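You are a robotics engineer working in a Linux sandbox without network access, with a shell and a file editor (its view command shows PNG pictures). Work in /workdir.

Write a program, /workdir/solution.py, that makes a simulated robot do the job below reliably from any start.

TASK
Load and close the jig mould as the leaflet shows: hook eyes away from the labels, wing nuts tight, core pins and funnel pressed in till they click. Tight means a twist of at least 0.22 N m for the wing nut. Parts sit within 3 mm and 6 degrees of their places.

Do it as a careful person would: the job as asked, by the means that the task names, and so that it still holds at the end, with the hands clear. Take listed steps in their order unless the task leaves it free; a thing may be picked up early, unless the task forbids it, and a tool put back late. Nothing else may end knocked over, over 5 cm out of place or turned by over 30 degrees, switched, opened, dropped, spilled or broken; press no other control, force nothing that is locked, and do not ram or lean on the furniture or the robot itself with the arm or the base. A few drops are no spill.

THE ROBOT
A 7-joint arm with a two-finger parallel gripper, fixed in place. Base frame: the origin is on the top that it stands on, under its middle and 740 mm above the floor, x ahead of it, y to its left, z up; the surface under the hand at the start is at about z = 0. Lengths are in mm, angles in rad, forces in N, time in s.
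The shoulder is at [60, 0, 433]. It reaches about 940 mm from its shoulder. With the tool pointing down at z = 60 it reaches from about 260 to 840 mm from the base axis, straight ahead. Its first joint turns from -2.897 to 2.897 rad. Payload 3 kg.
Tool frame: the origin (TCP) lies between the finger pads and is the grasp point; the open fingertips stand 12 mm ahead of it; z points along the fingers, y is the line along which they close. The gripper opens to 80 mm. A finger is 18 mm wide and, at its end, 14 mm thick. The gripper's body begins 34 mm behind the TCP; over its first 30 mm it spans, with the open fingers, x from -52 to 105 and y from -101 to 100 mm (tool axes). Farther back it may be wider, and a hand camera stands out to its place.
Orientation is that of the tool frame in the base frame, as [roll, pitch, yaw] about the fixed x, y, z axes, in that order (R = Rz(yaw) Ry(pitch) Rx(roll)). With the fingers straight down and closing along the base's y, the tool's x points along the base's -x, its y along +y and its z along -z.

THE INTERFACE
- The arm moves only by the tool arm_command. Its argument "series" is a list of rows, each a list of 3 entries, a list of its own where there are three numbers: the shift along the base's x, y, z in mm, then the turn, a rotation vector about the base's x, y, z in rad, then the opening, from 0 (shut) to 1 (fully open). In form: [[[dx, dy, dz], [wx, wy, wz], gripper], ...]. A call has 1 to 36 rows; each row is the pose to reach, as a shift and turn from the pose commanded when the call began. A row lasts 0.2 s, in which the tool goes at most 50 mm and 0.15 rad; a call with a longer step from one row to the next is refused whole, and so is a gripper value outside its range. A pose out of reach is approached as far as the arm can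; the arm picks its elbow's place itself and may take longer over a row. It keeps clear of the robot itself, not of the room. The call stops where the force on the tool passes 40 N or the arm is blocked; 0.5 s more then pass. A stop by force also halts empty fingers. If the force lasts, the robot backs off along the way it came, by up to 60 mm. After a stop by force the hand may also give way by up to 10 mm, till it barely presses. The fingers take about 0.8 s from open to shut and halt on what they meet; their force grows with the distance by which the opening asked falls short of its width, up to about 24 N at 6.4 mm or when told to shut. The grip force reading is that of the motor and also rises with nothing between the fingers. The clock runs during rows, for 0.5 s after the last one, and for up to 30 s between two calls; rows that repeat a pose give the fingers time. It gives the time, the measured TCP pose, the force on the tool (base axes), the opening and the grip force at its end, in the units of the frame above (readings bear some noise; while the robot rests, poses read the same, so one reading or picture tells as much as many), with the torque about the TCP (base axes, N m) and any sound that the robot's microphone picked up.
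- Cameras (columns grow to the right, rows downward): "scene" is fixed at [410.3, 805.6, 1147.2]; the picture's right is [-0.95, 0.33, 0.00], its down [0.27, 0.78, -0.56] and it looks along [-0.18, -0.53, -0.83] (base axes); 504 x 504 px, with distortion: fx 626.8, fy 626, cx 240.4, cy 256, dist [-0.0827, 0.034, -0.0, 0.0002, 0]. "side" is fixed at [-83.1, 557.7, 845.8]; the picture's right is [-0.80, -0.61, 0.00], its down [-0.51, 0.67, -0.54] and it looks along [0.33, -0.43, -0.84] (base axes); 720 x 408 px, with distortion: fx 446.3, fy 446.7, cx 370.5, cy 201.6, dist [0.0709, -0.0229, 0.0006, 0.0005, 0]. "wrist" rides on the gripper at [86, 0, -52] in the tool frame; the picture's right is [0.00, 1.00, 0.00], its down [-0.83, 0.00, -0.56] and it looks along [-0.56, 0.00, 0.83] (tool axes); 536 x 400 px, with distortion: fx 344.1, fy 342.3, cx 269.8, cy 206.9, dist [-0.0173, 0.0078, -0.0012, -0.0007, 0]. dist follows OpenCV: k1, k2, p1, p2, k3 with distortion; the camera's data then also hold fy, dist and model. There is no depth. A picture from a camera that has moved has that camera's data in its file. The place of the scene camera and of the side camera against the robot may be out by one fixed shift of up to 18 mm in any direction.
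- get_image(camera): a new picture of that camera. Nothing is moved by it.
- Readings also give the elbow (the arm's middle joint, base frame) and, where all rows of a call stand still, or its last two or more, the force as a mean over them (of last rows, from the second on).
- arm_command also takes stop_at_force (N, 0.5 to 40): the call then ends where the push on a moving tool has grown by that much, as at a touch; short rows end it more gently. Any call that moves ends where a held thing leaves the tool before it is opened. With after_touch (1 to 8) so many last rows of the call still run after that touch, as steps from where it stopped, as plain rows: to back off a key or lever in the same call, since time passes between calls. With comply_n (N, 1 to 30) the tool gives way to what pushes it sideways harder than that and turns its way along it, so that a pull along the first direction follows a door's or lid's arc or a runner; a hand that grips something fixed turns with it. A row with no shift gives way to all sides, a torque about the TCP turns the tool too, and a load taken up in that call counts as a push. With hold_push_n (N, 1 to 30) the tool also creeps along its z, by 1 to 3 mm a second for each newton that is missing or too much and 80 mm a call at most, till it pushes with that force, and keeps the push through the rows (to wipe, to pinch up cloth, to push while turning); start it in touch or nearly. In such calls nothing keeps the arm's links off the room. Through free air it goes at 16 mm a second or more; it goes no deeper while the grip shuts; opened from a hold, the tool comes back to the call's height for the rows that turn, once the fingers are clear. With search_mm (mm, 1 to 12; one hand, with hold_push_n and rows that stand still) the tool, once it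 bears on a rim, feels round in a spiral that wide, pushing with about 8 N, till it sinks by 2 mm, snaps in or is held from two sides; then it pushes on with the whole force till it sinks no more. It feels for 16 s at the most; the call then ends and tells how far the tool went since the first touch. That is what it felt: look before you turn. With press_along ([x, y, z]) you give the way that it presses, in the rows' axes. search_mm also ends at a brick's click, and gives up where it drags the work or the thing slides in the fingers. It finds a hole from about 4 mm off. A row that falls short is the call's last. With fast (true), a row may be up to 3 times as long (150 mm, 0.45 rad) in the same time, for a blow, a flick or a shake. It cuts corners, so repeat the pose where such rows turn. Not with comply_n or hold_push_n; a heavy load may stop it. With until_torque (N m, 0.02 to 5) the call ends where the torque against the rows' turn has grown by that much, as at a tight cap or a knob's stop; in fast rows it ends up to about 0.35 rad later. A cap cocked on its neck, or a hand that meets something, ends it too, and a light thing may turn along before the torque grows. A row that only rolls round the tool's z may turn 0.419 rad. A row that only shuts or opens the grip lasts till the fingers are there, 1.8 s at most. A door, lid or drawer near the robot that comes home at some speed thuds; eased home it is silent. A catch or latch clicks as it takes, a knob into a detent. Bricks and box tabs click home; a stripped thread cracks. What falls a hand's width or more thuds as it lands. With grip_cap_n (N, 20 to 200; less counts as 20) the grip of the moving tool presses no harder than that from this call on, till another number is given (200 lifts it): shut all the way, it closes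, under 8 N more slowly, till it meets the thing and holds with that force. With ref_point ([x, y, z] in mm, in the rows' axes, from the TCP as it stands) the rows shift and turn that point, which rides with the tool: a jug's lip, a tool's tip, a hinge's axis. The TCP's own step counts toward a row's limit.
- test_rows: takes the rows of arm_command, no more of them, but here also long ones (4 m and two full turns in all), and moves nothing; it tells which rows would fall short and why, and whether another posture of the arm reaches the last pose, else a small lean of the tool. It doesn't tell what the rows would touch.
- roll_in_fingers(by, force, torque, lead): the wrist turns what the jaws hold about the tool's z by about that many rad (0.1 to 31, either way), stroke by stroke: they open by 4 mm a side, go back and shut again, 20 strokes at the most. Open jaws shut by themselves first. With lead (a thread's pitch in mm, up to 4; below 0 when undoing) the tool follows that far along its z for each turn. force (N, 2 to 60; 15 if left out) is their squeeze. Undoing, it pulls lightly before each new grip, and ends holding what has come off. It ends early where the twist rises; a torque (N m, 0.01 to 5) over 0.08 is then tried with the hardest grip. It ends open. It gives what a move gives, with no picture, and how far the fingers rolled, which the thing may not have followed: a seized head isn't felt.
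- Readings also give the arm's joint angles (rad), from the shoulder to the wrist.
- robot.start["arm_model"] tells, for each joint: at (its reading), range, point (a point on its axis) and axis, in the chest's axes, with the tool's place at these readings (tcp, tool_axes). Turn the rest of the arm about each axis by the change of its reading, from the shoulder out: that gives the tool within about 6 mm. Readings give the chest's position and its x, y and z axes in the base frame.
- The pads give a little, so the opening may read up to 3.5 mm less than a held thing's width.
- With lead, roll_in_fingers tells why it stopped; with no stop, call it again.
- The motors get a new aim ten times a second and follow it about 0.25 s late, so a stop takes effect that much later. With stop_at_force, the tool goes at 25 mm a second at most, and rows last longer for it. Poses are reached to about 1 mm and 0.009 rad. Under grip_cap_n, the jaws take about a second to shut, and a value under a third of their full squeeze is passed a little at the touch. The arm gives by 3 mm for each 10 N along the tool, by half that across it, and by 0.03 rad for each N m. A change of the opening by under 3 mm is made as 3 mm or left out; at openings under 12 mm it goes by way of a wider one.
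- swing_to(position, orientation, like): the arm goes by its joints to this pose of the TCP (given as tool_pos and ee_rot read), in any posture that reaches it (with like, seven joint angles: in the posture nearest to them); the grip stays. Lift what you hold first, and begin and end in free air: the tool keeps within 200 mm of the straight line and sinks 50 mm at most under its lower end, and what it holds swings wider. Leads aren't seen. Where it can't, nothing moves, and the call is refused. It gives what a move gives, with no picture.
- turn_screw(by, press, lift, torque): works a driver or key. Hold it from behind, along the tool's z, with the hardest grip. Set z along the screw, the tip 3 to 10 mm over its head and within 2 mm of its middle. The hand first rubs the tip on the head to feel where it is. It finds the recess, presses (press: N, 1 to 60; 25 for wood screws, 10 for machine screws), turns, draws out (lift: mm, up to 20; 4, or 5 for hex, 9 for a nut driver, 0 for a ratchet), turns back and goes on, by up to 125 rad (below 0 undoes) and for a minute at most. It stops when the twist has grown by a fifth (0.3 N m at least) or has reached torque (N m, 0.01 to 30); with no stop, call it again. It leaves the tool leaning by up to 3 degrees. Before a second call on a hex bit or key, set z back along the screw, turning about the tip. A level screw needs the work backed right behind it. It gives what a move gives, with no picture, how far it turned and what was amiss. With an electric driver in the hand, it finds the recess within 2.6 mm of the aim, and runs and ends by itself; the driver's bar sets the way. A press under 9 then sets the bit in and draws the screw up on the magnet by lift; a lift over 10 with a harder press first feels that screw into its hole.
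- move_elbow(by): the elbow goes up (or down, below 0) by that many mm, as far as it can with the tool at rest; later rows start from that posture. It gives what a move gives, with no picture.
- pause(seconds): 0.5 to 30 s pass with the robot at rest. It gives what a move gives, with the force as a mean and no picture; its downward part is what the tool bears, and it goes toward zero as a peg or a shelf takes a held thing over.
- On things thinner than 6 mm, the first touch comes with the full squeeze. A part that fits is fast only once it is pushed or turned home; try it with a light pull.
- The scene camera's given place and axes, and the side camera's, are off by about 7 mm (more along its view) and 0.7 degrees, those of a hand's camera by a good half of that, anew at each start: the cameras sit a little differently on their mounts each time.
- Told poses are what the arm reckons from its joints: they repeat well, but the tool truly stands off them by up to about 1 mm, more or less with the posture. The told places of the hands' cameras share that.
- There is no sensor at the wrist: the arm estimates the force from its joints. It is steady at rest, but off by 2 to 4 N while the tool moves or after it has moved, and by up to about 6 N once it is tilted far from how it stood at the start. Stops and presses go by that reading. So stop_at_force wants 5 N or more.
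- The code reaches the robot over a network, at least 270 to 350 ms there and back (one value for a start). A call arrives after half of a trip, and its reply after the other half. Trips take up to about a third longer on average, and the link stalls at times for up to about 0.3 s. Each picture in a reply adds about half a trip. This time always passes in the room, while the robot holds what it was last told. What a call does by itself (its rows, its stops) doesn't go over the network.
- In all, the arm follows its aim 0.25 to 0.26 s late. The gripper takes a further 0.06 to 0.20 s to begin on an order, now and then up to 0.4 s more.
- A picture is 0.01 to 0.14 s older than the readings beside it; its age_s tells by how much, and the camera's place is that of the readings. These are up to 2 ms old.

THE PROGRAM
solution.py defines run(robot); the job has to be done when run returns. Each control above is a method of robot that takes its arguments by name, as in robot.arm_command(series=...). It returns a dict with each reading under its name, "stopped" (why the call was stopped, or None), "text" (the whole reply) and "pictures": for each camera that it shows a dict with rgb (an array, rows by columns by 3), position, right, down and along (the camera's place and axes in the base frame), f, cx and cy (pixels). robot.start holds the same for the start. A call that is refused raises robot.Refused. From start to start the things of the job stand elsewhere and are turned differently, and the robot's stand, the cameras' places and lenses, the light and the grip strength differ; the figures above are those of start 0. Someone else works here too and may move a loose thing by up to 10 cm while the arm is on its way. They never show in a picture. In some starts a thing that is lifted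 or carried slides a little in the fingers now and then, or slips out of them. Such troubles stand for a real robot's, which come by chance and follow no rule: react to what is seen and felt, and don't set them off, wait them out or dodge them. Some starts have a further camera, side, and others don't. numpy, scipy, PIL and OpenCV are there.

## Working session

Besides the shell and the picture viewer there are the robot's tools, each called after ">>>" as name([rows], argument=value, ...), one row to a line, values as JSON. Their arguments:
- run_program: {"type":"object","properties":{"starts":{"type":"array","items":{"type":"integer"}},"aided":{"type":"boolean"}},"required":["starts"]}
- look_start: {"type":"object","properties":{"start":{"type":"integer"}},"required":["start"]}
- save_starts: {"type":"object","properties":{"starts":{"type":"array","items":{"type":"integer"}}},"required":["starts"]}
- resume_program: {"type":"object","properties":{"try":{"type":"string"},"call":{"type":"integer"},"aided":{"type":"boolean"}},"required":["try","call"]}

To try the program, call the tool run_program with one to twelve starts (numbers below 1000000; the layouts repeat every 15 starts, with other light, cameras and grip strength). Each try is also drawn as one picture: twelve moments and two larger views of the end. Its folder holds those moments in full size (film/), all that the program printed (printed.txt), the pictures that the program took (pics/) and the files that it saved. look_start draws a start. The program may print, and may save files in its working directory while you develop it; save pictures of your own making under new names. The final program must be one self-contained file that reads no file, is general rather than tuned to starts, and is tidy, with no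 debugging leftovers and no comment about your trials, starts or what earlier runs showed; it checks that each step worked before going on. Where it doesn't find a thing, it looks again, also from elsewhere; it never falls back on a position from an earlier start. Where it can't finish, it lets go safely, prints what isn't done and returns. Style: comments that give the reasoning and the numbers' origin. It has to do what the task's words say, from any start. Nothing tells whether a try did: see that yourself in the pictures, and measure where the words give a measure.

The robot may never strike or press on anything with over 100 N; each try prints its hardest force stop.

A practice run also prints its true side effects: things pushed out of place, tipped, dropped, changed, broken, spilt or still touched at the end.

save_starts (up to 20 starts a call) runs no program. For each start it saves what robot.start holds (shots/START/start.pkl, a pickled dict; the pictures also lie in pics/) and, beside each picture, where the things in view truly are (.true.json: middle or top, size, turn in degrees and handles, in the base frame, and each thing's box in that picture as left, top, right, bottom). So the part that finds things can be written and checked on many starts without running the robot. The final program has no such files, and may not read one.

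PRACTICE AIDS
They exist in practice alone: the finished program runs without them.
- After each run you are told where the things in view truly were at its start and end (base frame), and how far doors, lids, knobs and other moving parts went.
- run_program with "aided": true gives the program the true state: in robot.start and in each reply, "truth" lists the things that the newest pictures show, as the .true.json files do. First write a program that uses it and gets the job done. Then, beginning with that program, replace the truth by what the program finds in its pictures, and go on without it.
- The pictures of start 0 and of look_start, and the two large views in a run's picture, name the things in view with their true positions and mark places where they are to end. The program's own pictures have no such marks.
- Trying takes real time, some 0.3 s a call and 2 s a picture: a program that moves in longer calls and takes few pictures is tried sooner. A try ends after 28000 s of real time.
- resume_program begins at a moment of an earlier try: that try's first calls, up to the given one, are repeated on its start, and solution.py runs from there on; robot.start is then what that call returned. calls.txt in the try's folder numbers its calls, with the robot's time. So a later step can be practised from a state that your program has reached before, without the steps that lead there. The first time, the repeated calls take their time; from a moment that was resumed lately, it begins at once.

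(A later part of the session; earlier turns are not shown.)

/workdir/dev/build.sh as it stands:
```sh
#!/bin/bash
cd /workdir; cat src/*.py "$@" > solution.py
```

```bash
cd /workdir; cat src/g_job.py
```

```text
# ----------------------------------------------------------------------------------------------
# The job
# ----------------------------------------------------------------------------------------------

# Heights of the parts' origins once they are seated.
INSERT_Z, HOOK_Z, DOWEL_Z, COVER_Z, TOP_Z, NUT_Z, FUNNEL_Z = 18, 33.6, 14, 36.2, 46.2, 54.2, 67.5
PITCH = 1.25  # of the M8 studs
TRIES = 5  # for each step


class Job:
    def __init__(self, robot):
        self.arm = Arm(robot)
        self.bench = Bench(robot, self.arm)
        self.hands = Hands(self.arm, self.bench)
        self.wanted = {"cover": 1, **{tint + " insert": 1 for tint in INSERT_TINTS},
                       "funnel": 1, "core pin": 4, "wing nut": 2, "washer": 2, "hook": 4, "dowel": 2}
        self.tints = None
        self.dead_ends = []  # grips in which a seat was out of reach

    def read_labels(self):
        """The inserts' tints in the order of the pockets: each goes to the label of its hue."""
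        bench = self.bench
        grey = np.array(TINTS["grey"][:2])
        hues = np.zeros((len(POCKETS), 2))
        for view in bench.views:
            for k, x in enumerate(POCKETS):
                colour = view.colour(apply(bench.mould.place, dots(x + np.arange(-15, 16, 3), LABEL_Y + np.array([-3.5, 3.5]), 26)))
                hues[k] += 0 if colour is None else chroma(colour) - bench.wood - grey
        return max(itertools.permutations(INSERT_TINTS),
                   key=lambda order: np.sum(unit(hues) * unit([TINTS[tint][:2] - grey for tint in order])))

    def persist(self, method, *arguments):
        """Do a step; where it goes wrong, put the load down, look round and begin it again."""
        for tries_left in range(TRIES - 1, -1, -1):
            try:
                return method(*arguments)
            except (Trouble, self.arm.robot.Refused) as trouble:
                if not tries_left or self.bench.mould is None:
                    raise
                print(f"Trying again: {trouble}.")
                self.empty_hand()
                if not isinstance(trouble, NoWay):
                    self.arm.grip(80)
                    self.bench.survey(self.wanted)

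    def empty_hand(self):
        arm, bench = self.arm, self.bench
        if self.hands.holds():
            self.hands.put_back()
        elif bench.held:
            bench.things.remove(bench.held)
            bench.held = None
        arm.ease()
        if arm.width > arm.opening + 1:
            arm.grip(arm.width + 6)
        arm.rise(CARRY)

    def install(self, name, seat, put_in):
        """Fetch a part and have it put in."""
        bench, hands = self.bench, self.hands
        for _ in range(4):
            parts = bench.loose(name)
            if not parts:
                raise Lost(f"no {name} is in sight")
            plan = hands.come_over(plan for plan in hands.plans(parts, seat) if (*plan, id(seat)) not in self.dead_ends)
            if plan:
                break
            hands.make_room(bench.loose("rack")[0] if name == "hook" else parts[0], parts, seat)
        else:
            raise NoWay(f"no way to the {name}")
        hands.pick(*plan)
        try:
            hands.lift()
            put_in(plan[0], seat)
        except NoWay:
            self.dead_ends.append((*plan, id(seat)))
            raise
        except Trouble:
            plan[0].seat = None
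            raise
        self.wanted[name] -= 1

    def sink(self, seat, entry):
        """Lower the load till it bears. If that is on the rim, `entry` over its seat, feel for the way in."""
        arm, hands = self.arm, self.hands
        arm.lower(arm.height - hands.above(seat) - 3, 1.3)
        if hands.above(seat) > entry - 1.5:
            arm.press(14, 5, search_mm=3)

    def push_home(self, thing, spot, opening, force, entry):
        """Press on a spot of a seated part with the fingertips, unless it stands `entry` proud, on the rim.

        Gives how far it is still proud, and whether it clicked.
        """
        arm = self.arm
        top = apply(thing.place, spot)
        arm.grip(opening)
        arm.rise(top[2] + 12 + entry + 4)
        over = self.hands.stand_over(top + (0, 0, 12 + entry + 4), entry + 4)
        arm.go(at_height(over, arm.height), over, step=15)
        arm.lower(top[2] + 12 - 3, step=1.3)
        clicked = arm.height - 12 - top[2] < entry - 1.5 and arm.press(force, 8)
        proud = arm.height - 12 - top[2]
        arm.ease()
        arm.rise(arm.height + 25, step=12)
        return proud, clicked

    def inspect(self, thing):
        """Look at a part in the mould. Gives its pose in its seat's frame, or None if it is not there."""
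        arm, bench = self.arm, self.bench
        arm.rise(thing.place[2, 3] + thing.shape.top + 45)
        arm.grip(70)
        view = bench.look(without=thing)
        bench.measure_mould(view)
        twist = 0.2 * bool(KINDS[thing.name].period)
        place, support = view.locate(thing.shape, thing.place, 5, twist, [2, 2, 0.5, 0.01, 0.01, twist / 4])
        return inverse(thing.place) @ place if support > 0.4 else None

    def confirm(self, thing):
        """The task allows 3 mm and 6 degrees; some of that is kept for the camera's error."""
        off = self.inspect(thing)
        if off is None or np.linalg.norm(off[:3, 3]) > 2.5 or abs(yaw_of(off)) > 0.09:
            raise Trouble(f"the {thing.name} does not lie in its place")
        return off

    def put_insert(self, thing, seat):
        arm, bench = self.arm, self.bench
        self.hands.bring(seat, 13)
        self.sink(seat, 8)
        if self.hands.above(seat) > 6.5:
            raise Trouble("the insert does not go into its pocket")
        arm.press(12, 4)
        self.hands.check_hold(bench.look())
        along = thing.place[:3, 1]
        if abs(along[2]) > 0.04:  # one end has met the rim and tipped it between the pads: draw that end off
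            arm.press(8, 0, between(arm.place, [shifted(arm.place, *-2.5 * np.sign(along[2]) * along[:2])], 1))
        self.hands.let_go(seat, 3.2)  # no wider: the next insert is only 16 mm away
        proud, _ = self.push_home(thing, (0, -8, 18), 12, 28, 8)
        if proud > 0.8:  # it sits askew in its pocket
            proud = max(self.push_home(thing, (0, y, 18), 12, 28, 8)[0] for y in (24, -24))
        if proud > 1.5:
            raise Trouble("the insert does not go down")
        off = self.confirm(thing)
        thing.seat = seat @ pose(*off[:2, 3])

    def put_hook(self, thing, seat):
        # The fingertips land on the insert's rim, and the hook drops the last 4 mm into its recess.
        self.hands.bring(seat, 9)
        self.arm.lower(self.arm.height - 9)
        self.hands.let_go(seat, 11)
        self.confirm(thing)

    def put_dowel(self, thing, seat):
        seat = self.hands.bring(seat, 16)
        self.sink(seat, 12)
        self.arm.press(20, 8)
        if self.hands.above(seat) > 9:
            raise Trouble("the dowel does not go into its hole")
        self.hands.let_go(seat, 9)
        proud, _ = self.push_home(thing, (0, 0, 40), 0, 30, 12)
        if abs(proud) > 1.5:
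            raise Trouble("the dowel does not go down")

    def put_cover(self, thing, seat):
        self.hands.bring(seat, 31)
        self.arm.lower(self.arm.height - 34, force=7)
        self.arm.press(8, 8, comply_n=2)
        proud = self.hands.above(seat)
        if proud > 15:
            raise Trouble("the cover does not go over the dowels")
        self.hands.let_go(seat, 16)
        if abs(proud) > 1.2 and self.push_home(thing, (0, BOSS_Y, 31), 8, 20, 17)[0] > 1.8:
            raise Trouble("the cover does not go down")
        self.confirm(thing)

    def put_washer(self, thing, seat):
        seat = self.hands.bring(seat, 21)
        self.sink(seat, 17)
        if self.hands.above(seat) > 14:
            raise Trouble("the washer does not go onto its stud")
        self.hands.let_go(seat, 12)
        self.confirm(thing)

    def put_nut(self, thing, seat):
        arm = self.arm
        seat = self.hands.bring(seat, 13)
        self.sink(seat, 11)
        arm.press(10, 4)
        low, _ = self.wrist_range()
        self.twist(max(low, -1.0), 0.1)
        if not arm.lower(arm.height + 7, force=7):  # a nut on its thread cannot be lifted
            raise Trouble("the wing nut does not take the thread")
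        thing.place = arm.place @ self.bench.in_hand
        thing.seat, self.bench.held = inverse(self.bench.mould.place) @ thing.place, None
        arm.grip(50)

    def put_snap(self, thing, seat, entry, top, opening):
        arm, hands = self.arm, self.hands
        seat = hands.bring(seat, entry + 4)
        arm.lower(arm.height - entry - 7)
        clicked = arm.press(20, 5, search_mm=4)
        clicked = arm.press(18, 4) or clicked
        proud = hands.above(seat)
        if not clicked and proud > entry - 1.5:
            raise Trouble(f"the {thing.name} does not go into its hole")
        hands.let_go(seat, 12)
        for force in (28, 30):
            if not clicked:
                proud, clicked = self.push_home(thing, (0, 0, top), opening, force, entry)
        if not clicked or proud > 3:
            raise Trouble(f"the {thing.name} did not click home")

    def put_pin(self, thing, seat):
        self.put_snap(thing, seat, 9, 15, 0)

    def put_funnel(self, thing, seat):
        self.put_snap(thing, seat, 12, 20, 12)

    # --- screwing the wing nuts down

    def wrist_range(self):
        """How far the hand can turn on the spot, clockwise (below 0) and the other way."""
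        arm, ends = self.arm, []
        obstacles = self.bench.obstacles()[len(STAND):]  # the robot itself is its controller's care
        for way in (-1, 1):
            angle = 0.0
            while abs(angle) < PI and gap(moved(spun(arm.place, angle + 0.1 * way), HAND), obstacles) > 8 \
                    and arm.chain.follow(arm.joints, [spun(arm.place, (angle + 0.1 * way) * k / 4) for k in (1, 2, 3, 4)])[1][0] < 0.8:
                angle += 0.1 * way
            good, bad = 0.0, angle + 0.1 * way
            while abs(bad - good) > 0.11:
                if arm.reaches([spun(arm.place, angle / 2), spun(arm.place, angle + 0.06 * way)]):
                    good = angle
                else:
                    bad = angle
                angle = (good + bad) / 2
            ends.append(good)
        return ends

    def twist(self, angle, step, **options):
        count = int(np.ceil(abs(angle) / step)) or 1
        return self.arm.command([spun(self.arm.place, angle * k / count) for k in range(1, count + 1)], **options)

    def seat_nut(self, nut, z, yaw):
        mould = self.bench.mould.place
        nut.seat = pose(ENDS[int(nut.seat[0, 3] > 0)], STUD_Y, z - mould[2, 3], yaw - yaw_of(mould))
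        nut.place = mould @ nut.seat

    def measure_nut(self, nut):
        """With the open hand round it: the nut's height over its washer; its pose is updated."""
        bench = self.bench
        view = bench.look(without=nut)
        bench.measure_mould(view)
        down = bench.mould.place @ pose(ENDS[int(nut.seat[0, 3] > 0)], STUD_Y, NUT_Z)
        guesses = []
        for yaw in np.arange(0, PI, 0.1):
            places = np.array([down @ pose(0, 0, z, yaw) for z in np.arange(-1.5, 10, 0.7)])
            edges = view.visible_edges(NUT, places[6])
            scores = view.agreement(edges, places, 1.5) * len(edges)
            guesses.append((scores.max(), places[scores.argmax()]))
        guesses = sorted(guesses, key=lambda guess: -guess[0])[:6]
        fits = [view.fit(NUT, guess, [0.3, 0.3, 2, 0, 0, 0.1]) for _, guess in guesses]
        place, support = max(fits, key=lambda fit: (fit[1] - 0.2) * len(view.visible_edges(NUT, fit[0])))
        if support > 0.3:  # otherwise it is where the last stroke has left it
            self.seat_nut(nut, place[2, 3], yaw_of(place))
        return nut.seat[2, 3] - NUT_Z

    def go_to_nut(self, nut):
        """Stand round the nut with open fingers, at a height that holds its hub all the way down."""
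        arm, bench = self.arm, self.bench
        if np.hypot(*(arm.place - nut.place)[:2, 3]) > 5:
            arm.rise(CARRY)
            arm.grip(50)
            for _, _, there in self.hands.seat_options(NUT, pose(*nut.seat[:2, 3], NUT_Z), hand(0, 0, 16, 0)):
                try:
                    bench.travel(at_height(there, CARRY), [there])
                    break
                except NoWay:
                    continue
            else:
                raise NoWay("no way to the wing nut")
            bench.measure_mould(bench.look())
        over = hand(*nut.place[:2, 3], arm.height, yaw_of(arm.place))
        arm.trim(over)
        if arm.lower(bench.mould.place[2, 3] + NUT_Z + 16, step=4, force=7):
            raise Trouble("the fingers touched something by the wing nut")

    def take_nut(self, nut, low, high, every):
        """Turn the open hand back, square to the wings, and shut it. Gives how far it can then turn on.

        The pads hold the hub `every` half turn and the wings' tips in between.
        """
        arm = self.arm
        now = (low + high) / 2 + wrapped(yaw_of(arm.place) - (low + high) / 2)
        start = min(high, high + 0.3 - (high + 0.3 - yaw_of(nut.place)) % every)  # 0.3 rad off they still square it
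        self.twist(start - now, 0.4)
        arm.trim(hand(*nut.place[:2, 3], self.bench.mould.place[2, 3] + NUT_Z + 16, yaw_of(arm.place)))
        if arm.grip(0) < 8:
            raise Trouble("the wing nut is not on its stud")
        return start - low

    def leave_nut(self, nut, first_yaw):
        """Open the hand after a stroke. Gives the twist that it bore: the reading's error stays while the arm rests."""
        arm = self.arm
        turned = (first_yaw - yaw_of(arm.place) + 0.3) % (2 * PI) - 0.3
        self.seat_nut(nut, nut.place[2, 3] - turned * PITCH / (2 * PI), yaw_of(arm.place) + PI / 2 * (arm.width > 26))
        twist = arm.reading["torque"][2]
        arm.grip(50)
        return twist - arm.reading["torque"][2]

    def screw(self, end, tight):
        """Screw the nut on that stud down, till it is tight or only till it is 1.2 mm over its washer."""
        nut = min(self.bench.seated("wing nut"), key=lambda nut: abs(nut.seat[0, 3] - end))
        self.go_to_nut(nut)
        low, high = yaw_of(self.arm.place) + np.array(self.wrist_range())
        if high - low < 1.7:
            raise Trouble("no room to turn the wing nut")
        resisted = False
        for _ in range(20):
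            over = self.measure_nut(nut)
            due = (over - (0.2 if tight else 1.2)) * 2 * PI / PITCH
            if due < 1.5 or (resisted and over < 2):
                break
            resisted = self.run_down(nut, due, low, high)
        else:
            raise Trouble("the wing nut does not go down")
        if tight:
            self.tighten(nut, low, high)

    def run_down(self, nut, due, low, high):
        """Turn the nut by that angle in up to four strokes. Tells whether it began to resist."""
        for _ in range(4):
            angle, first_yaw = min(self.take_nut(nut, low, high, PI / 2), due, 5), yaw_of(self.arm.place)
            resisted = self.twist(-angle, 0.3, until_torque=0.45)
            self.leave_nut(nut, first_yaw)
            due -= angle
            if due < 0.6 or resisted:
                break
        return resisted

    def tighten(self, nut, low, high):
        """Turn till the twist rises, then on in small steps: a stop takes the load off, so it is read between them.

        The twist is read to about 0.08 N m, so 0.45 leaves a wide margin over the 0.22 that are asked.
        At over 1 N m the whole mould would turn on the table.
        """
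        arm = self.arm
        for _ in range(12):
            room = self.take_nut(nut, low, high, PI if high - low > 4 else PI / 2)
            first_yaw, slack = yaw_of(arm.place), arm.reading["torque"][2]
            if self.twist(-min(room - 0.3, 3.5), 0.1, until_torque=0.4):
                while arm.reading["torque"][2] - slack < 0.7 and (first_yaw - yaw_of(arm.place) + 0.3) % (2 * PI) < room + 0.25:
                    if self.twist(-0.08, 0.08) or "out of reach" in arm.reading["text"]:
                        break
            borne = self.leave_nut(nut, first_yaw)
            if self.measure_nut(nut) < 1.5 and borne > 0.45:
                return
        raise Trouble("the wing nut does not get tight")

    # --- the steps

    def find_parts(self):
        self.bench.survey(self.wanted)
        self.tints = self.read_labels()

    def load_insert(self, pocket):
        self.install(self.tints[pocket] + " insert", pose(POCKETS[pocket], 0, INSERT_Z), self.put_insert)

    def load_hook(self, pocket):
        insert = self.bench.seated(self.tints[pocket] + " insert")[0]
        self.install("hook", insert.seat @ pose(-0.3, -3, HOOK_Z - INSERT_Z), self.put_hook)

    def put_rack_back(self):
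        for rack in self.bench.loose("rack"):
            for _ in range(3):
                if distance(rack.place, rack.home) > 20:
                    self.hands.slide(rack, (rack.home - rack.place)[:2, 3])
            if distance(rack.place, rack.home) > 40:
                raise Trouble("the rack does not go back to its place")

    def draw_mould_out(self):
        """The hand can turn right round a stud only from about 230 mm off the arm's axis. The cover has left room behind."""
        bench, mould = self.bench, self.bench.mould
        others = np.vstack([bench.obstacles(mould, *bench.seated()), bench.strangers])
        least, place = min(4, gap(moved(mould.place, BASE.boxes), others) - 0.5), mould.place
        while min(to_polar(place @ pose(x, STUD_Y))[0] for x in ENDS) < 233 and distance(place, mould.place) < 100:
            if gap(moved(place @ pose(y=5), BASE.boxes), others) < least:
                break
            place = place @ pose(y=5)
        self.hands.draw_mould(place[:2, 3], 7)

    def put_mould_back(self):
        self.hands.draw_mould(self.bench.mould.home[:2, 3], 15)

    def steps(self):
        """The job in the leaflet's order, as (name, method, arguments)."""
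        install = self.install
        return [("finding the parts", self.find_parts),
                *[(f"insert {k + 1}", self.load_insert, k) for k in range(4)],
                *[(f"hook {k + 1}", self.load_hook, k) for k in range(4)],
                ("putting the hooks' rack back", self.put_rack_back),
                *[(f"dowel {k + 1}", install, "dowel", pose(x, DOWEL_Y, DOWEL_Z), self.put_dowel) for k, x in enumerate(ENDS)],
                ("the cover", install, "cover", pose(z=COVER_Z), self.put_cover),
                ("drawing the mould out", self.draw_mould_out),
                *[(f"washer {k + 1}", install, "washer", pose(x, STUD_Y, TOP_Z), self.put_washer) for k, x in enumerate(ENDS)],
                ("wing nut 1", install, "wing nut", pose(ENDS[0], STUD_Y, NUT_Z), self.put_nut),
                # The studs stand outside the inserts that carry the cover, so one tight nut alone would tip it.
                ("running wing nut 1 down", self.screw, ENDS[0], False),
                ("wing nut 2", install, "wing nut", pose(ENDS[1], STUD_Y, NUT_Z), self.put_nut),
                ("tightening wing nut 2", self.screw, ENDS[1], True),
                ("tightening wing nut 1", self.screw, ENDS[0], True),
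                ("checking wing nut 2", self.screw, ENDS[1], True),
                ("putting the mould back", self.put_mould_back),
                *[(f"core pin {k + 1}", install, "core pin", pose(x + PIN_X, PIN_Y, TOP_Z), self.put_pin)
                  for k, x in enumerate(POCKETS)],
                ("the funnel", install, "funnel", pose(0, BOSS_Y, FUNNEL_Z), self.put_funnel),
                ("clearing the hand", self.bench.climb)]

    def give_up(self):
        """Leave nothing in the hand: if the load cannot go back, it is set down where it is."""
        try:
            self.empty_hand()
        except (Trouble, self.arm.robot.Refused):
            self.arm.lower(12)
            self.arm.grip(self.arm.width + 10)
            self.arm.command(between(self.arm.place, [shifted(self.arm.place, z=50)], 15))


def run(robot):
    job = Job(robot)
    steps = job.steps()
    for number, (_, *step) in enumerate(steps):
        try:
            job.persist(*step)
        except (Trouble, robot.Refused) as trouble:
            print(f"Stopped: {trouble}. Not done: {', '.join(step[0] for step in steps[number:])}.")
            job.give_up()
            return
    print("The mould is loaded and closed.")
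```

```bash
cd /workdir/dev; cat t24.py; cat vz.py; cat drop.py; cat dbg.py; cat res.sh ev.sh lg.sh ed.py
```

```text
from t22 import *
from multiprocessing import Pool
D=drops(sys.argv[1])
def one(k):
    run,name,where,xy,v,n=D[k]; V=[ld(run,n+j) for j in range(3)]; t=time.time()
    F=seek_fallen(name,V,xy,80); sh=KINDS[name].shape
    F=[f for f in F if all(distance(f[1],o.place)>9 for o in V[0].th)]
    if not F: return f'{k} {name} none',[]
    s,p=F[0]; nxt=next((a for a,b in F if distance(b,p)>8 or b[:3,2]@p[:3,2]<.7 and sh is not DOWEL),0)
    return f'{k} {name[-4:]} {s:.2f}/{nxt:.2f} foot {sh.foot(p):.1f} tilt {np.degrees(np.arccos(np.clip(p[2,2],-1,1))):.0f} d {np.hypot(*(p[:2,3]-xy)):.0f} {time.time()-t:.0f}s',[cv2.resize((lambda im:np.pad(im,((0,max(im.shape[:2])-im.shape[0]),(0,max(im.shape[:2])-im.shape[1]),(0,0))))(draw(V[1],[(sh,p)],k=3,pad=10)),(156,156),interpolation=cv2.INTER_AREA)]
K=[int(a) for a in sys.argv[2:]] or range(len(D))
R=Pool(2).map(one,K,1); print(' | '.join(r[0] for r in R))
tile([cv2.putText(im,str(k),(2,12),0,.45,(0,255,255)) for k,r in zip(K,R) for im in r[1]],W=1880)
import os,sys,pickle,glob,time; sys.path.insert(0,'/workdir')
import solution as S
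from solution import *
np.set_printoptions(precision=2,suppress=True,linewidth=180)
NOM=np.eye(4); NOM[:3,:3]=np.array([[0,1,0],[-.827,0,-.5622],[-.5622,0,.827]]).T; NOM[:3,3]=[86.2,0,-51.9]
def told(c):
    T=np.eye(4); u,_,v=np.linalg.svd(np.array([c['right'],c['down'],c['along']]).T); T[:3,:3]=u@v; T[:3,3]=c['position']; return T
def read(c):
    T=pose(*c['tool_pos']); T[:3,:3]=Rotation.from_euler('xyz',c['ee_rot']).as_matrix(); return T
_W={}
def woodof(d,v):
    if d not in _W:
        F=sorted(glob.glob(d+'/t?.pkl')) or sorted(glob.glob('/workdir/runs/005_start0/[wni]*.pkl'))
        _W[d]=np.median(np.concatenate([chroma(np.log(pickle.load(open(f,'rb'))['rgb'][::4,::4]+14.)).reshape(-1,2) for f in F]),0)
    return _W[d]
def load(f,mount=None,src='cam'):
    c=pickle.load(open(f,'rb'))
    if 'pictures' in c: c=c['pictures']['wrist']
    v=View(c,told(c)@inverse(NOM) if src=='cam' else read(c),c.get('width',80),NOM if mount is None else mount,None); v.name=f; v.wood=woodof(os.path.dirname(f),v); return v
def truths(d):
    T={}
    for f in glob.glob(d+'/*.pkl'):
        for t in pickle.load(open(f,'rb')).get('truth') or []: T[(t['name'],tuple(t['centre'][:2]))]=t
    return list(T.values())
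def tpose(t,z=None): return pose(*t['centre'][:2],t['foot_top_z'][0] if z is None else z,np.radians(t['yaw']))
def P6(T): return np.r_[T[:3,3],np.degrees(Rotation.from_matrix(T[:3,:3]).as_euler('xyz'))]
def draw(v,items,k=3,crop=True,pad=14,text=None):
    im=cv2.resize(v.picture['rgb'][:,:,::-1],None,fx=k,fy=k,interpolation=cv2.INTER_CUBIC); im=(255*(im/255.)**0.7).astype(np.uint8); U=[]
    for shape,place in items:
        e=v.visible_edges(shape,place,next((t for t in v.things if t.place is place),None)); uv=v.pixels(apply(place,e[:,:3])); U.append(uv)
        for a,b in uv: cv2.circle(im,(int((a+.5)*k),int((b+.5)*k)),1,(0,255,0),-1)
    U=np.vstack(U) if U else []
    if crop and len(U):
        lo=np.clip(U.min(0)-pad,0,[535,399])*k; hi=np.clip(U.max(0)+pad,0,[535,399])*k; im=im[int(lo[1]):int(hi[1])+1,int(lo[0]):int(hi[0])+1].copy()
    if text: cv2.putText(im,text,(2,12),0,.42,(0,255,255))
    return im
def tile(ims,out='/workdir/view/m1.png',W=1900):
    rows=[];cur=[];w=0
    for im in ims:
        im=im[:,:W]
        if w+im.shape[1]>W: rows.append(cur);cur=[];w=0
        cur.append(im);w+=im.shape[1]
    rows.append(cur); o=[]
    for r in rows:
        h=max(i.shape[0] for i in r); x=np.hstack([np.pad(i,((0,h-i.shape[0]),(0,0),(0,0))) for i in r]); o.append(np.pad(x,((0,2),(0,W-x.shape[1]),(0,0))))
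    cv2.imwrite(out,np.vstack(o))
DIRS=sorted(glob.glob('/workdir/runs/029*')+glob.glob('/workdir/runs/031*'))
SHAPES={'rack':RACK,**{k:v.shape for k,v in KINDS.items()}}
def ld(run,n):
    f=glob.glob(f'/workdir/runs/{run}*/v{n:03d}.pkl')[0]; c=pickle.load(open(f,'rb'))
    th=[]
    for name,place,seat,held,wo in c['things']:
        t=Thing(name,SHAPES[name],place); t.seat=seat; t.held=held; t.wo=wo; th.append(t)
    v=View(c,c['tool'],c['width'],c['mount'],c['wood'],[t for t in th if not t.wo]); v.th=th; v.c=c
    v.held=next((t for t in th if t.held),None); v.wo=next((t for t in th if t.wo),None); return v
def _drop(job, name, where):
    import random
    arm, bench, hands = job.arm, job.bench, job.hands
    rng = random.Random(_S['calls'])
    plan = hands.come_over(hands.plans(bench.loose(name)))
    if not plan: return L('!! no plan')
    hands.pick(*plan); hands.lift()
    goal = bench.mould.place @ pose(rng.uniform(-90, 90), rng.uniform(-10, 30))
    if where == 'table':
        for _ in range(300):
            goal = bench.mould.place @ pose(rng.uniform(-330, 330), rng.uniform(-60, 150))
            if to_polar(goal)[0] > 270 and gap(moved(goal, boxes((-45, 45, -45, 45, 0, 20))), np.vstack([bench.obstacles(), bench.strangers])) > 5: break
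    az = to_polar(goal)[1]
    goal = hand(*goal[:2, 3], CARRY, az + PI * (to_polar(goal)[0] < 300) + rng.uniform(-.5, .5))
    d = rng.choice([0, 10, 30]) * np.array([np.sin(az), -np.cos(az)]) * rng.choice([-1, 1])
    bench.travel(shifted(goal, *-3 * d))
    rows = [[[*(d * k).tolist(), 0.], [0, 0, 0], 0. if k < 2 else min(1., (arm.width + 25) / 80)] for k in range(1, 6)]
    arm.reading = arm.robot.arm_command(series=rows); arm.opening = arm.width
    bench.things.remove(bench.held); bench.held = None
    L('DROPPED', name, where, goal[:2, 3].round(), 'v', np.hypot(*d) * 5, 'views from', _S['n'] + 1)
    bench.views_round(goal[:3, 3]); bench.arm.go(at_height(arm.place, CARRY))
def _drop_steps(job):
    return [('survey', job.find_parts)] + [(n, _drop, job, n, w) for n, w in DROPS]
_steps = _drop_steps
Job.survey = None
GO_ON, TRIES = True, 1
DROPS = [('hook', 'table'), ('hook', 'mould'), ('dowel', 'table'), ('dowel', 'mould'), ('core pin', 'table'), ('core pin', 'mould'), ('funnel', 'table'),
         ('wing nut', 'table'), ('wing nut', 'mould'), ('core pin', 'table'), ('core pin', 'table'), ('hook', 'table'), ('hook', 'mould'), ('washer', 'mould'), ('red insert', 'mould'), ('blue insert', 'mould')]


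# ---- development only
import pickle as _pk, time as _tm, functools as _ft, traceback as _tb
np.set_printoptions(precision=2, suppress=True, linewidth=200)
_LOG = open('log.txt', 'w'); _S = dict(n=0, calls=0, truth=[], job=None, t0=_tm.process_time(), w0=_tm.time())
def L(*a): print(f"[{_S['calls']}]", *a, file=_LOG, flush=True)
def P6(T): return np.r_[T[:3, 3], np.degrees(Rotation.from_matrix(T[:3, :3]).as_euler('xyz'))].round(1)
_TN = {'mould base': 'mould base', 'cover': 'mould cover', 'hook': 'heavy jig hook', 'dowel': 'dowel pin', 'washer': 'thick washer', 'wing nut': 'wing nut'}
_H = {'mould base': 31.5, 'cover': 15.8, 'hook': 1.1, 'dowel': 20, 'washer': 4, 'wing nut': 10.5}
def vs(thing):
    c = apply(thing.place, [0, 0, _H.get(thing.name, 9)])
    T = [t for t in _S['truth'] if t['name'] == _TN.get(thing.name, 'cavity insert' if 'insert' in thing.name else '')]
    if not T: return ''
    t = min(T, key=lambda t: np.linalg.norm(c - t['centre']))
    return f"err {(c - t['centre']).round(1)} {np.degrees(wrapped(yaw_of(thing.place) - np.radians(t['yaw']))) if thing.name in KINDS and KINDS[thing.name].period else 0:.1f}"
class _Robot:
    def __init__(s, r): s.r = r; s.start = r.start; s.Refused = r.Refused
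    def __getattr__(s, name):
        f = getattr(s.r, name)
        def call(**k):
            _S['calls'] += 1; r = f(**k)
            if r.get('truth'): _S['truth'] = r['truth']
            if name == 'arm_command':
                o = {a: b for a, b in k.items() if a not in ('series', 'press_along')}
                x = [w for w in ('heard', 'left the tool', 'out of reach') if w in r['text']]
                if o.keys() - {'until_torque'} or x or r['stopped'] or np.hypot(*r['force'][:2]) > 10:
                    L('   cmd', o, 'z', round(r['tool_pos'][2] + _S['job'].arm.error[2], 1), 'F', r['force'], 'T', r['torque'][2], 'w', r['width'], (r['stopped'] or '')[:60], *[r['text'][r['text'].index(w):][:30].split('\n')[0] for w in x])
                if 'left the tool' in r['text'] and _S['job'].bench.held: L('!! DROP', _S['job'].bench.held.name, 'at', r['tool_pos'], 't', r['time_s'], r['text'][r['text'].find('heard'):][:60] if 'heard' in r['text'] else '')
            if name == 'swing_to': L('   swing', r['joint angles'])
            if name == 'test_rows' and 'short' in r['text'] and TESTS: L('   test', len(k['series']), r['text'][:330].replace('\n', ' '))
            return r
        return call
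def _wrap(cls, name, after=None, before=None):
    f = getattr(cls, name)
    @_ft.wraps(f)
    def g(self, *a, **k):
        if before: before(self, *a, **k)
        r = f(self, *a, **k)
        if after: after(self, r, *a, **k)
        return r
    setattr(cls, name, g)
def _look(b, v, without=None):
    _S['n'] += 1
    c = dict(v.picture, tool=v.tool, width=v.opening, mount=b.mount, wood=b.wood, truth=_S['truth'], call=_S['calls'], in_hand=b.in_hand,
             things=[(t.name, t.place, t.seat, t is b.held, t is without) for t in b.things])
    _pk.dump(c, open(f"v{_S['n']:03d}.pkl", 'wb'))
_wrap(Bench, 'look', _look)
def _survey(b, r, wanted):
    L('survey', len(b.views), 'views; mount', P6(inverse(TOLD_MOUNT) @ b.mount), 'strangers', len(b.strangers), 'cpu', round(_tm.process_time() - _S['t0']))
    L('   ', '; '.join(f"{t.name} {t.place[0,3]:.0f},{t.place[1,3]:.0f},{np.degrees(yaw_of(t.place)):.0f}" for t in b.things if t.seat is None))
_wrap(Bench, 'survey', _survey)
_wrap(Bench, 'measure', lambda b, r, t, *a: L(f" v{_S['n']} measure", t.name, r, vs(t)))
_wrap(Bench, 'fit_mould', lambda b, r, v: L(f" v{_S['n']} mould", round(r, 2), b.mould.place[:3, 3], round(np.degrees(yaw_of(b.mould.place)), 2)))
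_wrap(Bench, 'measure_held', lambda b, r, v: L(f" v{_S['n']} held", round(r, 2), P6(b.in_hand @ _S['job'].hands.grip.place), vs(b.held)))
_wrap(Hands, 'pick', lambda h, r, t, g: L(' picked', t.name, P6(g.place), 'w', h.arm.width, 'q', h.arm.joints))
_wrap(Hands, 'let_go', None, lambda h, s, m: L(' let go at', round(h.above(s), 1)))
_wrap(Job, 'push_home', lambda j, r, *a: L(' pushed', round(r[0], 1), r[1]))
_wrap(Job, 'inspect', lambda j, r, t: L(f" v{_S['n']} inspect", None if r is None else P6(r), vs(t)))
_wrap(Job, 'measure_nut', lambda j, r, t: L(f" v{_S['n']} nut gap", round(r, 2), round(np.degrees(yaw_of(t.place))), vs(t)))
_wrap(Job, 'leave_nut', lambda j, r, t, a: L(f" stroke {(a - yaw_of(j.arm.place) + .3) % (2 * PI) - .3:.1f} borne {r:.2f} w {_S['w']}"), lambda j, *a: _S.update(w=j.arm.width))
_wrap(Hands, 'draw_mould', None, lambda h, g, n: L(' draw to', g))
_wrap(Hands, 'put_back', None, lambda h: L(' put back'))
_wrap(Job, 'wrist_range', lambda j, r: L(' range', np.array(r)))
_wrap(Bench, 'follow', lambda b, r, t, *a: L(f" v{_S['n']} follow", t.name, P6(t.place), vs(t)))
_wrap(Hands, 'slide', lambda h, r, t, s, *a: L(' slid', t.name, np.array(s), r), lambda h, t, s, *a: L(' slide', t.name, P6(t.place), np.array(s)))
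_SH = {k: v for k, v in globals().items() if isinstance(v, Shape)}
class _P(_pk.Pickler):
    def persistent_id(s, o):
        if isinstance(o, Shape): return next(k for k, v in _SH.items() if v is o)
        if isinstance(o, _Robot): return 'robot'
        if isinstance(o, View): return 'view'
        if isinstance(o, (Job, Arm, Bench, Hands)): return type(o).__name__
        if isinstance(o, (Thing, Chain, Grip)):
            if id(o) in s.seen: return ('ref', id(o))
            s.seen[id(o)] = o; return ('obj', id(o), type(o).__name__, o.__dict__)
def _save(job, k):
    with open(f'state_{k:02d}.pk', 'wb') as f:
        p = _P(f); p.seen = {}
        p.dump(dict(step=k, call=_S['calls'], n=_S['n'], parts=[{a: b for a, b in o.__dict__.items() if a != 'reading'} for o in (job, job.arm, job.bench, job.hands)]))
def _load(job, robot):
    import io, base64, zlib
    seen = {}
    class U(_pk.Unpickler):
        def persistent_load(s, i):
            if isinstance(i, str): return {**_SH, 'robot': robot, 'view': None, 'Job': job, 'Arm': job.arm, 'Bench': job.bench, 'Hands': job.hands}[i]
            if i[0] == 'obj':
                seen[i[1]] = o = object.__new__(globals()[i[2]]); o.__dict__.update(i[3])
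            return seen[i[1]]
    d = U(io.BytesIO(zlib.decompress(base64.b64decode(STATE)))).load()
    for o, p in zip((job, job.arm, job.bench, job.hands), d['parts']): o.__dict__.update(p)
    job.bench.views = []; _S.update(calls=d['call'], n=d['n']); return d['step']
_steps = Job.steps
def _logged(job):
    first = _load(job, job.arm.robot) if STATE else 0
    def step(k, name, method, *a):
        if k != _S.get('k'): _save(job, k)
        _S['k'] = k; L('==', k, name, 't', job.arm.reading['time_s'], 'cpu', round(_tm.process_time() - _S['t0']), 'wall', round(_tm.time() - _S['w0']), _tm.strftime('%H:%M') if k < 1 else '')
        method(*a)
    S = [(s[0], step, k, *s) for k, s in enumerate(_steps(job))]
    return [s for s in S[first:STOP] if s[2] not in SKIP]
Job.steps = _logged
_persist = Job.persist
def _go_on(job, *a):
    if not GO_ON: return _persist(job, *a)
    try: _persist(job, *a)
    except Exception as e:
        L('!! FAILED', repr(e), _tb.format_exc()[-500:] if not isinstance(e, Trouble) else '')
        try: job.empty_hand()
        except Exception as e: L('!! FAILED to empty', repr(e)); job.bench.held = None
Job.persist = _go_on
_chain = Chain.__init__
Chain.__init__ = lambda c, start: None if STATE else _chain(c, start)
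_wrap(Job, '__init__', lambda j, r, *a: _S.update(job=j))
_run, _print = run, print
def print(*a, **k):
    if 'file' in k: _print(*a, **k)
    elif _S['job'] and _S['calls'] and isinstance(_S['job'].arm.robot, _Robot): L('!!', *a)
    else: _print(*a, **k)
def run(robot):
    try: _run(_Robot(robot))
    except Exception: print(_tb.format_exc()[-900:])
STOP, STATE, SKIP, TESTS, GO_ON = None, None, (), False, False
#!/bin/bash
# usage: res.sh rundir step [extra python line]   -> builds solution.py for resume and prints the call number
cd /workdir; f=$(ls -d runs/$1* | head -1); st=$(find $f -name "state_$(printf %02d $2).pk")
dev/build.sh dev/dbg.py
python - "$st" >> solution.py <<'P'
import sys,zlib,base64
print('STATE =',repr(base64.b64encode(zlib.compress(open(sys.argv[1],'rb').read())).decode()))
P
echo "$3" >> solution.py; echo $f; grep -h "== $2 " $(find $f -name log.txt)
#!/bin/bash
# ev.sh prefix : events of each run
cd /workdir; for d in runs/$1*; do echo "## $d $(grep '==' $d/log.txt | tail -1)"; grep '==\|!!' $d/log.txt | awk '/==/{s=$3} /!!/{print "  s" s, $0}' | sed 's/!! //; s/Trying again: //; s/; the commanded pose.*//' | cut -c1-${W:-130}; done
#!/bin/bash
# lg.sh [run prefix] : compact log
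cd /workdir; d=$(ls -d runs/$1* | tail -1); echo $d
sed -e 's/stopped in row \([0-9]*\): the force on the tool changed.*/TOUCH\1/; s/stopped in row \([0-9]*\): the force on the tool passed.*/LIMIT\1/; s/stop_at_force/sf/; s/hold_push_n/hp/; s/[{}'"'"']//g; s/  */ /g; s/\[ /[/g; s/ \]/]/g' $d/log.txt | cut -c1-${W:-150}
def sub(f,a,b,n=1):
    f='/workdir/'+f; s=open(f).read(); assert s.count(a)>=1,(f,a); open(f,'w').write(s.replace(a,b) if n==0 else s.replace(a,b,n))
def cut(f,a,b,new):
    f='/workdir/'+f; s=open(f).read(); i=s.index(a); j=s.index(b,i+1) if b else len(s); open(f,'w').write(s[:i]+new+s[j:])
```

```bash
cd /workdir; dev/build.sh dev/dbg.py; echo "GO_ON=True; TRIES=3" >> solution.py; python -c "import solution"; du -sh runs; df -h . | tail -1
```

```text
1.9G	runs
/dev/vda        252G  3.4G   78G   5% /
```

>>> run_program(starts=[91,92,96,97,99,103], aided=true)

```text
start 91: the program ran to its end; ended at 1755 s after 1062 calls; force stops 3, the hardest at 40 N; side effects: none; picture: runs/046_start91/film.png
truly, at the start (base frame, mm): mould base middle [245.0, 65.0, 32.0], turned -90.0 degrees; heavy jig hook middle [102.0, -178.0, 19.0], turned -60.0 degrees; cavity insert middle [376.0, 261.0, 9.0], turned -106.0 degrees; heavy jig hook middle [126.0, -220.0, 19.0], turned -60.0 degrees; cavity insert middle [328.0, 361.0, 9.0], turned -87.0 degrees; heavy jig hook middle [150.0, -262.0, 19.0], turned -60.0 degrees; cavity insert middle [234.0, 242.0, 9.0], turned -93.0 degrees; heavy jig hook middle [174.0, -303.0, 19.0], turned -60.0 degrees; dowel pin middle [361.0, -151.0, 27.0], turned -90.0 degrees; dowel pin middle [361.0, -199.0, 27.0], turned -90.0 degrees; mould cover middle [388.0, 69.0, 16.0], turned -86.0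 degrees; thick washer middle [217.0, 313.0, 4.0], turned -116.0 degrees; wing nut middle [345.0, 434.0, 11.0], turned -39.0 degrees; wing nut middle [431.0, 371.0, 11.0], turned -137.0 degrees; core pin middle [306.0, -151.0, 21.0], turned -90.0 degrees; core pin middle [306.0, -199.0, 21.0], turned -90.0 degrees
truly, at the end (base frame, mm): mould base middle [308.0, 66.0, 32.0], turned -84.0 degrees; heavy jig hook middle [102.0, -173.0, 19.0], turned -61.0 degrees; cavity insert middle [306.0, 90.0, 27.0], turned -84.0 degrees; heavy jig hook middle [311.0, -4.0, 35.0], turned -84.0 degrees; cavity insert middle [320.0, 319.0, 9.0], turned 111.0 degrees; heavy jig hook middle [302.0, 90.0, 35.0], turned -83.0 degrees; cavity insert middle [316.0, -5.0, 27.0], turned -84.0 degrees; heavy jig hook middle [297.0, 137.0, 35.0], turned -82.0 degrees; dowel pin middle [343.0, -44.0, 34.0], turned 123.0 degrees; dowel pin middle [321.0, 181.0, 34.0], turned 129.0 degrees; mould cover middle [309.0, 67.0, 52.0], turned -84.0 degrees; thick washer middle [277.0, 177.0, 50.0], turned 1.0 degrees; thick washer middle [299.0, -48.0, 50.0], turned -19.0 degrees; wing nut middle [299.0, -48.0, 64.0], turned -71.0 degrees; wing nut middle [277.0, 177.0, 65.0], turned 6.0 degrees; core pin middle [334.0, 50.0, 49.0], turned -39.0 degrees

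start 92: the program ran to its end; ended at 4008 s after 2215 calls; force stops 1, the hardest at 57 N; side effects: none; picture: runs/046_start92/film.png
truly, at the start (base frame, mm): mould base middle [290.0, -57.0, 32.0], turned -135.0 degrees; cavity insert middle [312.0, 174.0, 9.0], turned -152.0 degrees; heavy jig hook middle [204.0, -223.0, 19.0], turned -135.0 degrees; cavity insert middle [516.0, 19.0, 9.0], turned -152.0 degrees; heavy jig hook middle [170.0, -257.0, 19.0], turned -135.0 degrees; cavity insert middle [504.0, 131.0, 9.0], turned -144.0 degrees; heavy jig hook middle [136.0, -291.0, 19.0], turned -135.0 degrees; cavity insert middle [281.0, 100.0, 9.0], turned -157.0 degrees; heavy jig hook middle [102.0, -325.0, 19.0], turned -135.0 degrees; dowel pin middle [284.0, -345.0, 27.0], turned -122.0 degrees; dowel pin middle [259.0, -386.0, 27.0], turned -122.0 degrees; mould cover middle [399.0, -150.0, 16.0], turned -127.0 degrees; thick washer middle [391.0, 232.0, 4.0], turned -106.0 degrees; thick washer middle [550.0, 234.0, 4.0], turned -167.0 degrees; wing nut middle [593.0, 106.0, 11.0], turned -77.0 degrees; wing nut middle [609.0, 220.0, 11.0], turned -131.0 degrees
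truly, at the end (base frame, mm): mould base middle [290.0, -56.0, 32.0], turned -135.0 degrees; cavity insert middle [341.0, -6.0, 27.0], turned -135.0 degrees; heavy jig hook middle [339.0, -3.0, 35.0], turned -135.0 degrees; cavity insert middle [307.0, -40.0, 27.0], turned -135.0 degrees; heavy jig hook middle [305.0, -38.0, 35.0], turned -135.0 degrees; cavity insert middle [274.0, -73.0, 27.0], turned -135.0 degrees; heavy jig hook middle [136.0, -291.0, 19.0], turned -135.0 degrees; cavity insert middle [239.0, -108.0, 27.0], turned -135.0 degrees; heavy jig hook middle [274.0, -74.0, 36.0], turned -135.0 degrees; dowel pin middle [227.0, -153.0, 34.0], turned 80.0 degrees; dowel pin middle [387.0, 6.0, 34.0], turned -101.0 degrees; mould cover middle [290.0, -57.0, 53.0], turned -135.0 degrees; thick washer middle [391.0, 232.0, 4.0], turned -106.0 degrees; thick washer middle [546.0, 232.0, 4.0], turned 180.0 degrees; wing nut middle [593.0, 106.0, 11.0], turned -77.0 degrees; wing nut middle [608.0, 219.0, 11.0], turned -130.0 degrees

start 96: the program ran to its end; ended at 1601 s after 933 calls; force stops 0; side effects: none; picture: runs/046_start96/film.png
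truly, at the start (base frame, mm): mould base middle [245.0, -335.0, 32.0], turned -90.0 degrees; cavity insert middle [185.0, -48.0, 9.0], turned -91.0 degrees; heavy jig hook middle [91.0, -550.0, 19.0], turned -78.0 degrees; cavity insert middle [415.0, -170.0, 9.0], turned -117.0 degrees; heavy jig hook middle [101.0, -597.0, 19.0], turned -78.0 degrees; cavity insert middle [358.0, -60.0, 9.0], turned -56.0 degrees; heavy jig hook middle [111.0, -644.0, 19.0], turned -78.0 degrees; cavity insert middle [269.0, -163.0, 9.0], turned -95.0 degrees; heavy jig hook middle [121.0, -691.0, 19.0], turned -78.0 degrees; dowel pin middle [452.0, -564.0, 27.0], turned -117.0 degrees; dowel pin middle [430.0, -607.0, 27.0], turned -117.0 degrees; mould cover middle [439.0, -348.0, 16.0], turned -90.0 degrees; thick washer middle [280.0, -92.0, 4.0], turned -57.0 degrees; thick washer middle [216.0, 30.0, 4.0], turned -123.0 degrees; wing nut middle [298.0, 53.0, 11.0], turned -93.0 degrees; wing nut middle [272.0, -39.0, 11.0], turned -155.0 degrees
truly, at the end (base frame, mm): mould base middle [245.0, -334.0, 32.0], turned -91.0 degrees; cavity insert middle [246.0, -262.0, 27.0], turned -91.0 degrees; heavy jig hook middle [243.0, -358.0, 35.0], turned -89.0 degrees; cavity insert middle [246.0, -310.0, 27.0], turned -91.0 degrees; heavy jig hook middle [240.0, -406.0, 35.0], turned -92.0 degrees; cavity insert middle [245.0, -358.0, 27.0], turned -91.0 degrees; heavy jig hook middle [243.0, -310.0, 35.0], turned -90.0 degrees; cavity insert middle [245.0, -406.0, 28.0], turned -91.0 degrees; heavy jig hook middle [244.0, -261.0, 35.0], turned -91.0 degrees; dowel pin middle [268.0, -447.0, 34.0], turned -97.0 degrees; dowel pin middle [271.0, -221.0, 34.0], turned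 -55.0 degrees; mould cover middle [245.0, -332.0, 55.0], turned -91.0 degrees; thick washer middle [227.0, -220.0, 49.0], turned -15.0 degrees; thick washer middle [216.0, 30.0, 4.0], turned -123.0 degrees; wing nut middle [224.0, -446.0, 64.0], turned -6.0 degrees; wing nut middle [227.0, -220.0, 64.0], turned -61.0 degrees

start 97: the program ran to its end; ended at 1737 s after 998 calls; force stops 0; side effects: none; picture: runs/046_start97/film.png
truly, at the start (base frame, mm): mould base middle [245.0, -335.0, 32.0], turned -90.0 degrees; cavity insert middle [182.0, -32.0, 9.0], turned -95.0 degrees; heavy jig hook middle [93.0, -539.0, 19.0], turned -64.0 degrees; cavity insert middle [391.0, -113.0, 9.0], turned -81.0 degrees; heavy jig hook middle [114.0, -582.0, 19.0], turned -64.0 degrees; cavity insert middle [345.0, -49.0, 9.0], turned -84.0 degrees; heavy jig hook middle [135.0, -625.0, 19.0], turned -64.0 degrees; cavity insert middle [92.0, -219.0, 9.0], turned -69.0 degrees; heavy jig hook middle [157.0, -668.0, 19.0], turned -64.0 degrees; dowel pin middle [372.0, -569.0, 27.0], turned -57.0 degrees; dowel pin middle [398.0, -610.0, 27.0], turned -57.0 degrees; mould cover middle [415.0, -333.0, 16.0], turned -80.0 degrees; thick washer middle [263.0, -92.0, 4.0], turned -66.0 degrees; thick washer middle [258.0, -6.0, 4.0], turned -88.0 degrees; wing nut middle [233.0, 77.0, 11.0], turned -47.0 degrees; wing nut middle [392.0, 68.0, 11.0], turned -155.0 degrees
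truly, at the end (base frame, mm): mould base middle [244.0, -335.0, 32.0], turned -90.0 degrees; cavity insert middle [245.0, -263.0, 27.0], turned -90.0 degrees; heavy jig hook middle [243.0, -407.0, 35.0], turned -90.0 degrees; cavity insert middle [244.0, -311.0, 27.0], turned -90.0 degrees; heavy jig hook middle [242.0, -359.0, 35.0], turned -90.0 degrees; cavity insert middle [245.0, -359.0, 27.0], turned -90.0 degrees; heavy jig hook middle [241.0, -311.0, 35.0], turned -91.0 degrees; cavity insert middle [245.0, -407.0, 27.0], turned -90.0 degrees; heavy jig hook middle [241.0, -262.0, 35.0], turned -92.0 degrees; dowel pin middle [269.0, -448.0, 34.0], turned 11.0 degrees; dowel pin middle [268.0, -222.0, 34.0], turned 11.0 degrees; mould cover middle [245.0, -335.0, 52.0], turned -90.0 degrees; thick washer middle [225.0, -448.0, 50.0], turned 135.0 degrees; thick washer middle [225.0, -222.0, 50.0], turned -88.0 degrees; wing nut middle [225.0, -448.0, 64.0], turned -49.0 degrees; wing nut middle [224.0, -222.0, 65.0], turned 87.0 degrees

start 99: the program ran to its end; ended at 3105 s after 1866 calls; force stops 7, the hardest at 52 N; side effects: none; picture: runs/046_start99/film.png
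truly, at the start (base frame, mm): mould base middle [245.0, -35.0, 32.0], turned -90.0 degrees; cavity insert middle [135.0, 249.0, 9.0], turned -80.0 degrees; heavy jig hook middle [83.0, -195.0, 19.0], turned -82.0 degrees; cavity insert middle [391.0, 157.0, 9.0], turned -72.0 degrees; heavy jig hook middle [90.0, -242.0, 19.0], turned -82.0 degrees; cavity insert middle [349.0, 228.0, 9.0], turned -114.0 degrees; heavy jig hook middle [97.0, -290.0, 19.0], turned -82.0 degrees; cavity insert middle [187.0, 127.0, 9.0], turned -89.0 degrees; heavy jig hook middle [103.0, -337.0, 19.0], turned -82.0 degrees; dowel pin middle [418.0, -258.0, 27.0], turned -92.0 degrees; dowel pin middle [416.0, -306.0, 27.0], turned -92.0 degrees; mould cover middle [407.0, -48.0, 16.0], turned -94.0 degrees; thick washer middle [211.0, 258.0, 4.0], turned -76.0 degrees; thick washer middle [283.0, 290.0, 4.0], turned -89.0 degrees; wing nut middle [241.0, 375.0, 11.0], turned -42.0 degrees; wing nut middle [420.0, 344.0, 11.0], turned -85.0 degrees
truly, at the end (base frame, mm): mould base middle [246.0, -36.0, 32.0], turned -90.0 degrees; cavity insert middle [245.0, 36.0, 27.0], turned -90.0 degrees; heavy jig hook middle [83.0, -265.0, 19.0], turned -82.0 degrees; cavity insert middle [246.0, -12.0, 27.0], turned -90.0 degrees; heavy jig hook middle [90.0, -312.0, 19.0], turned -82.0 degrees; cavity insert middle [246.0, -60.0, 27.0], turned -89.0 degrees; heavy jig hook middle [235.0, -13.0, 36.0], turned -77.0 degrees; cavity insert middle [246.0, -108.0, 27.0], turned -90.0 degrees; heavy jig hook middle [242.0, 36.0, 35.0], turned -87.0 degrees; dowel pin middle [269.0, 78.0, 34.0], turned 14.0 degrees; dowel pin middle [271.0, -149.0, 34.0], turned 134.0 degrees; mould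 cover middle [407.0, -48.0, 16.0], turned -94.0 degrees; thick washer middle [225.0, 76.0, 38.0], turned -147.0 degrees; thick washer middle [225.0, 77.0, 30.0], turned 48.0 degrees; wing nut middle [226.0, -150.0, 64.0], turned 21.0 degrees; wing nut middle [225.0, 76.0, 72.0], turned -29.0 degrees

start 103: the program ran to its end; ended at 1485 s after 886 calls; force stops 1, the hardest at 40 N; side effects: none; picture: runs/046_start103/film.png
truly, at the start (base frame, mm): mould base middle [290.0, -56.0, 32.0], turned -135.0 degrees; cavity insert middle [375.0, 249.0, 9.0], turned -97.0 degrees; heavy jig hook middle [114.0, -208.0, 19.0], turned -145.0 degrees; cavity insert middle [524.0, 28.0, 9.0], turned -137.0 degrees; heavy jig hook middle [74.0, -235.0, 19.0], turned -145.0 degrees; cavity insert middle [476.0, 141.0, 9.0], turned -141.0 degrees; heavy jig hook middle [35.0, -263.0, 19.0], turned -145.0 degrees; cavity insert middle [366.0, 133.0, 9.0], turned -141.0 degrees; heavy jig hook middle [-4.0, -290.0, 19.0], turned -145.0 degrees; dowel pin middle [258.0, -376.0, 27.0], turned -155.0 degrees; dowel pin middle [215.0, -396.0, 27.0], turned -155.0 degrees; mould cover middle [400.0, -134.0, 16.0], turned -128.0 degrees; thick washer middle [492.0, 258.0, 4.0], turned -166.0 degrees; thick washer middle [547.0, 104.0, 4.0], turned -140.0 degrees; wing nut middle [534.0, 215.0, 11.0], turned -127.0 degrees; wing nut middle [710.0, 40.0, 11.0], turned 165.0 degrees
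truly, at the end (base frame, mm): mould base middle [288.0, -52.0, 32.0], turned -136.0 degrees; cavity insert middle [340.0, -2.0, 27.0], turned -136.0 degrees; heavy jig hook middle [269.0, -65.0, 35.0], turned -136.0 degrees; cavity insert middle [305.0, -35.0, 27.0], turned -136.0 degrees; heavy jig hook middle [338.0, -1.0, 35.0], turned -136.0 degrees; cavity insert middle [271.0, -69.0, 27.0], turned -135.0 degrees; heavy jig hook middle [303.0, -32.0, 35.0], turned -135.0 degrees; cavity insert middle [237.0, -102.0, 27.0], turned -136.0 degrees; heavy jig hook middle [235.0, -99.0, 35.0], turned -135.0 degrees; dowel pin middle [386.0, 10.0, 34.0], turned -170.0 degrees; dowel pin middle [224.0, -148.0, 34.0], turned 47.0 degrees; mould cover middle [288.0, -53.0, 52.0], turned -136.0 degrees; thick washer middle [354.0, 41.0, 50.0], turned 125.0 degrees; thick washer middle [193.0, -117.0, 50.0], turned -22.0 degrees; wing nut middle [355.0, 41.0, 65.0], turned 134.0 degrees; wing nut middle [193.0, -117.0, 64.0], turned -164.0 degrees
```

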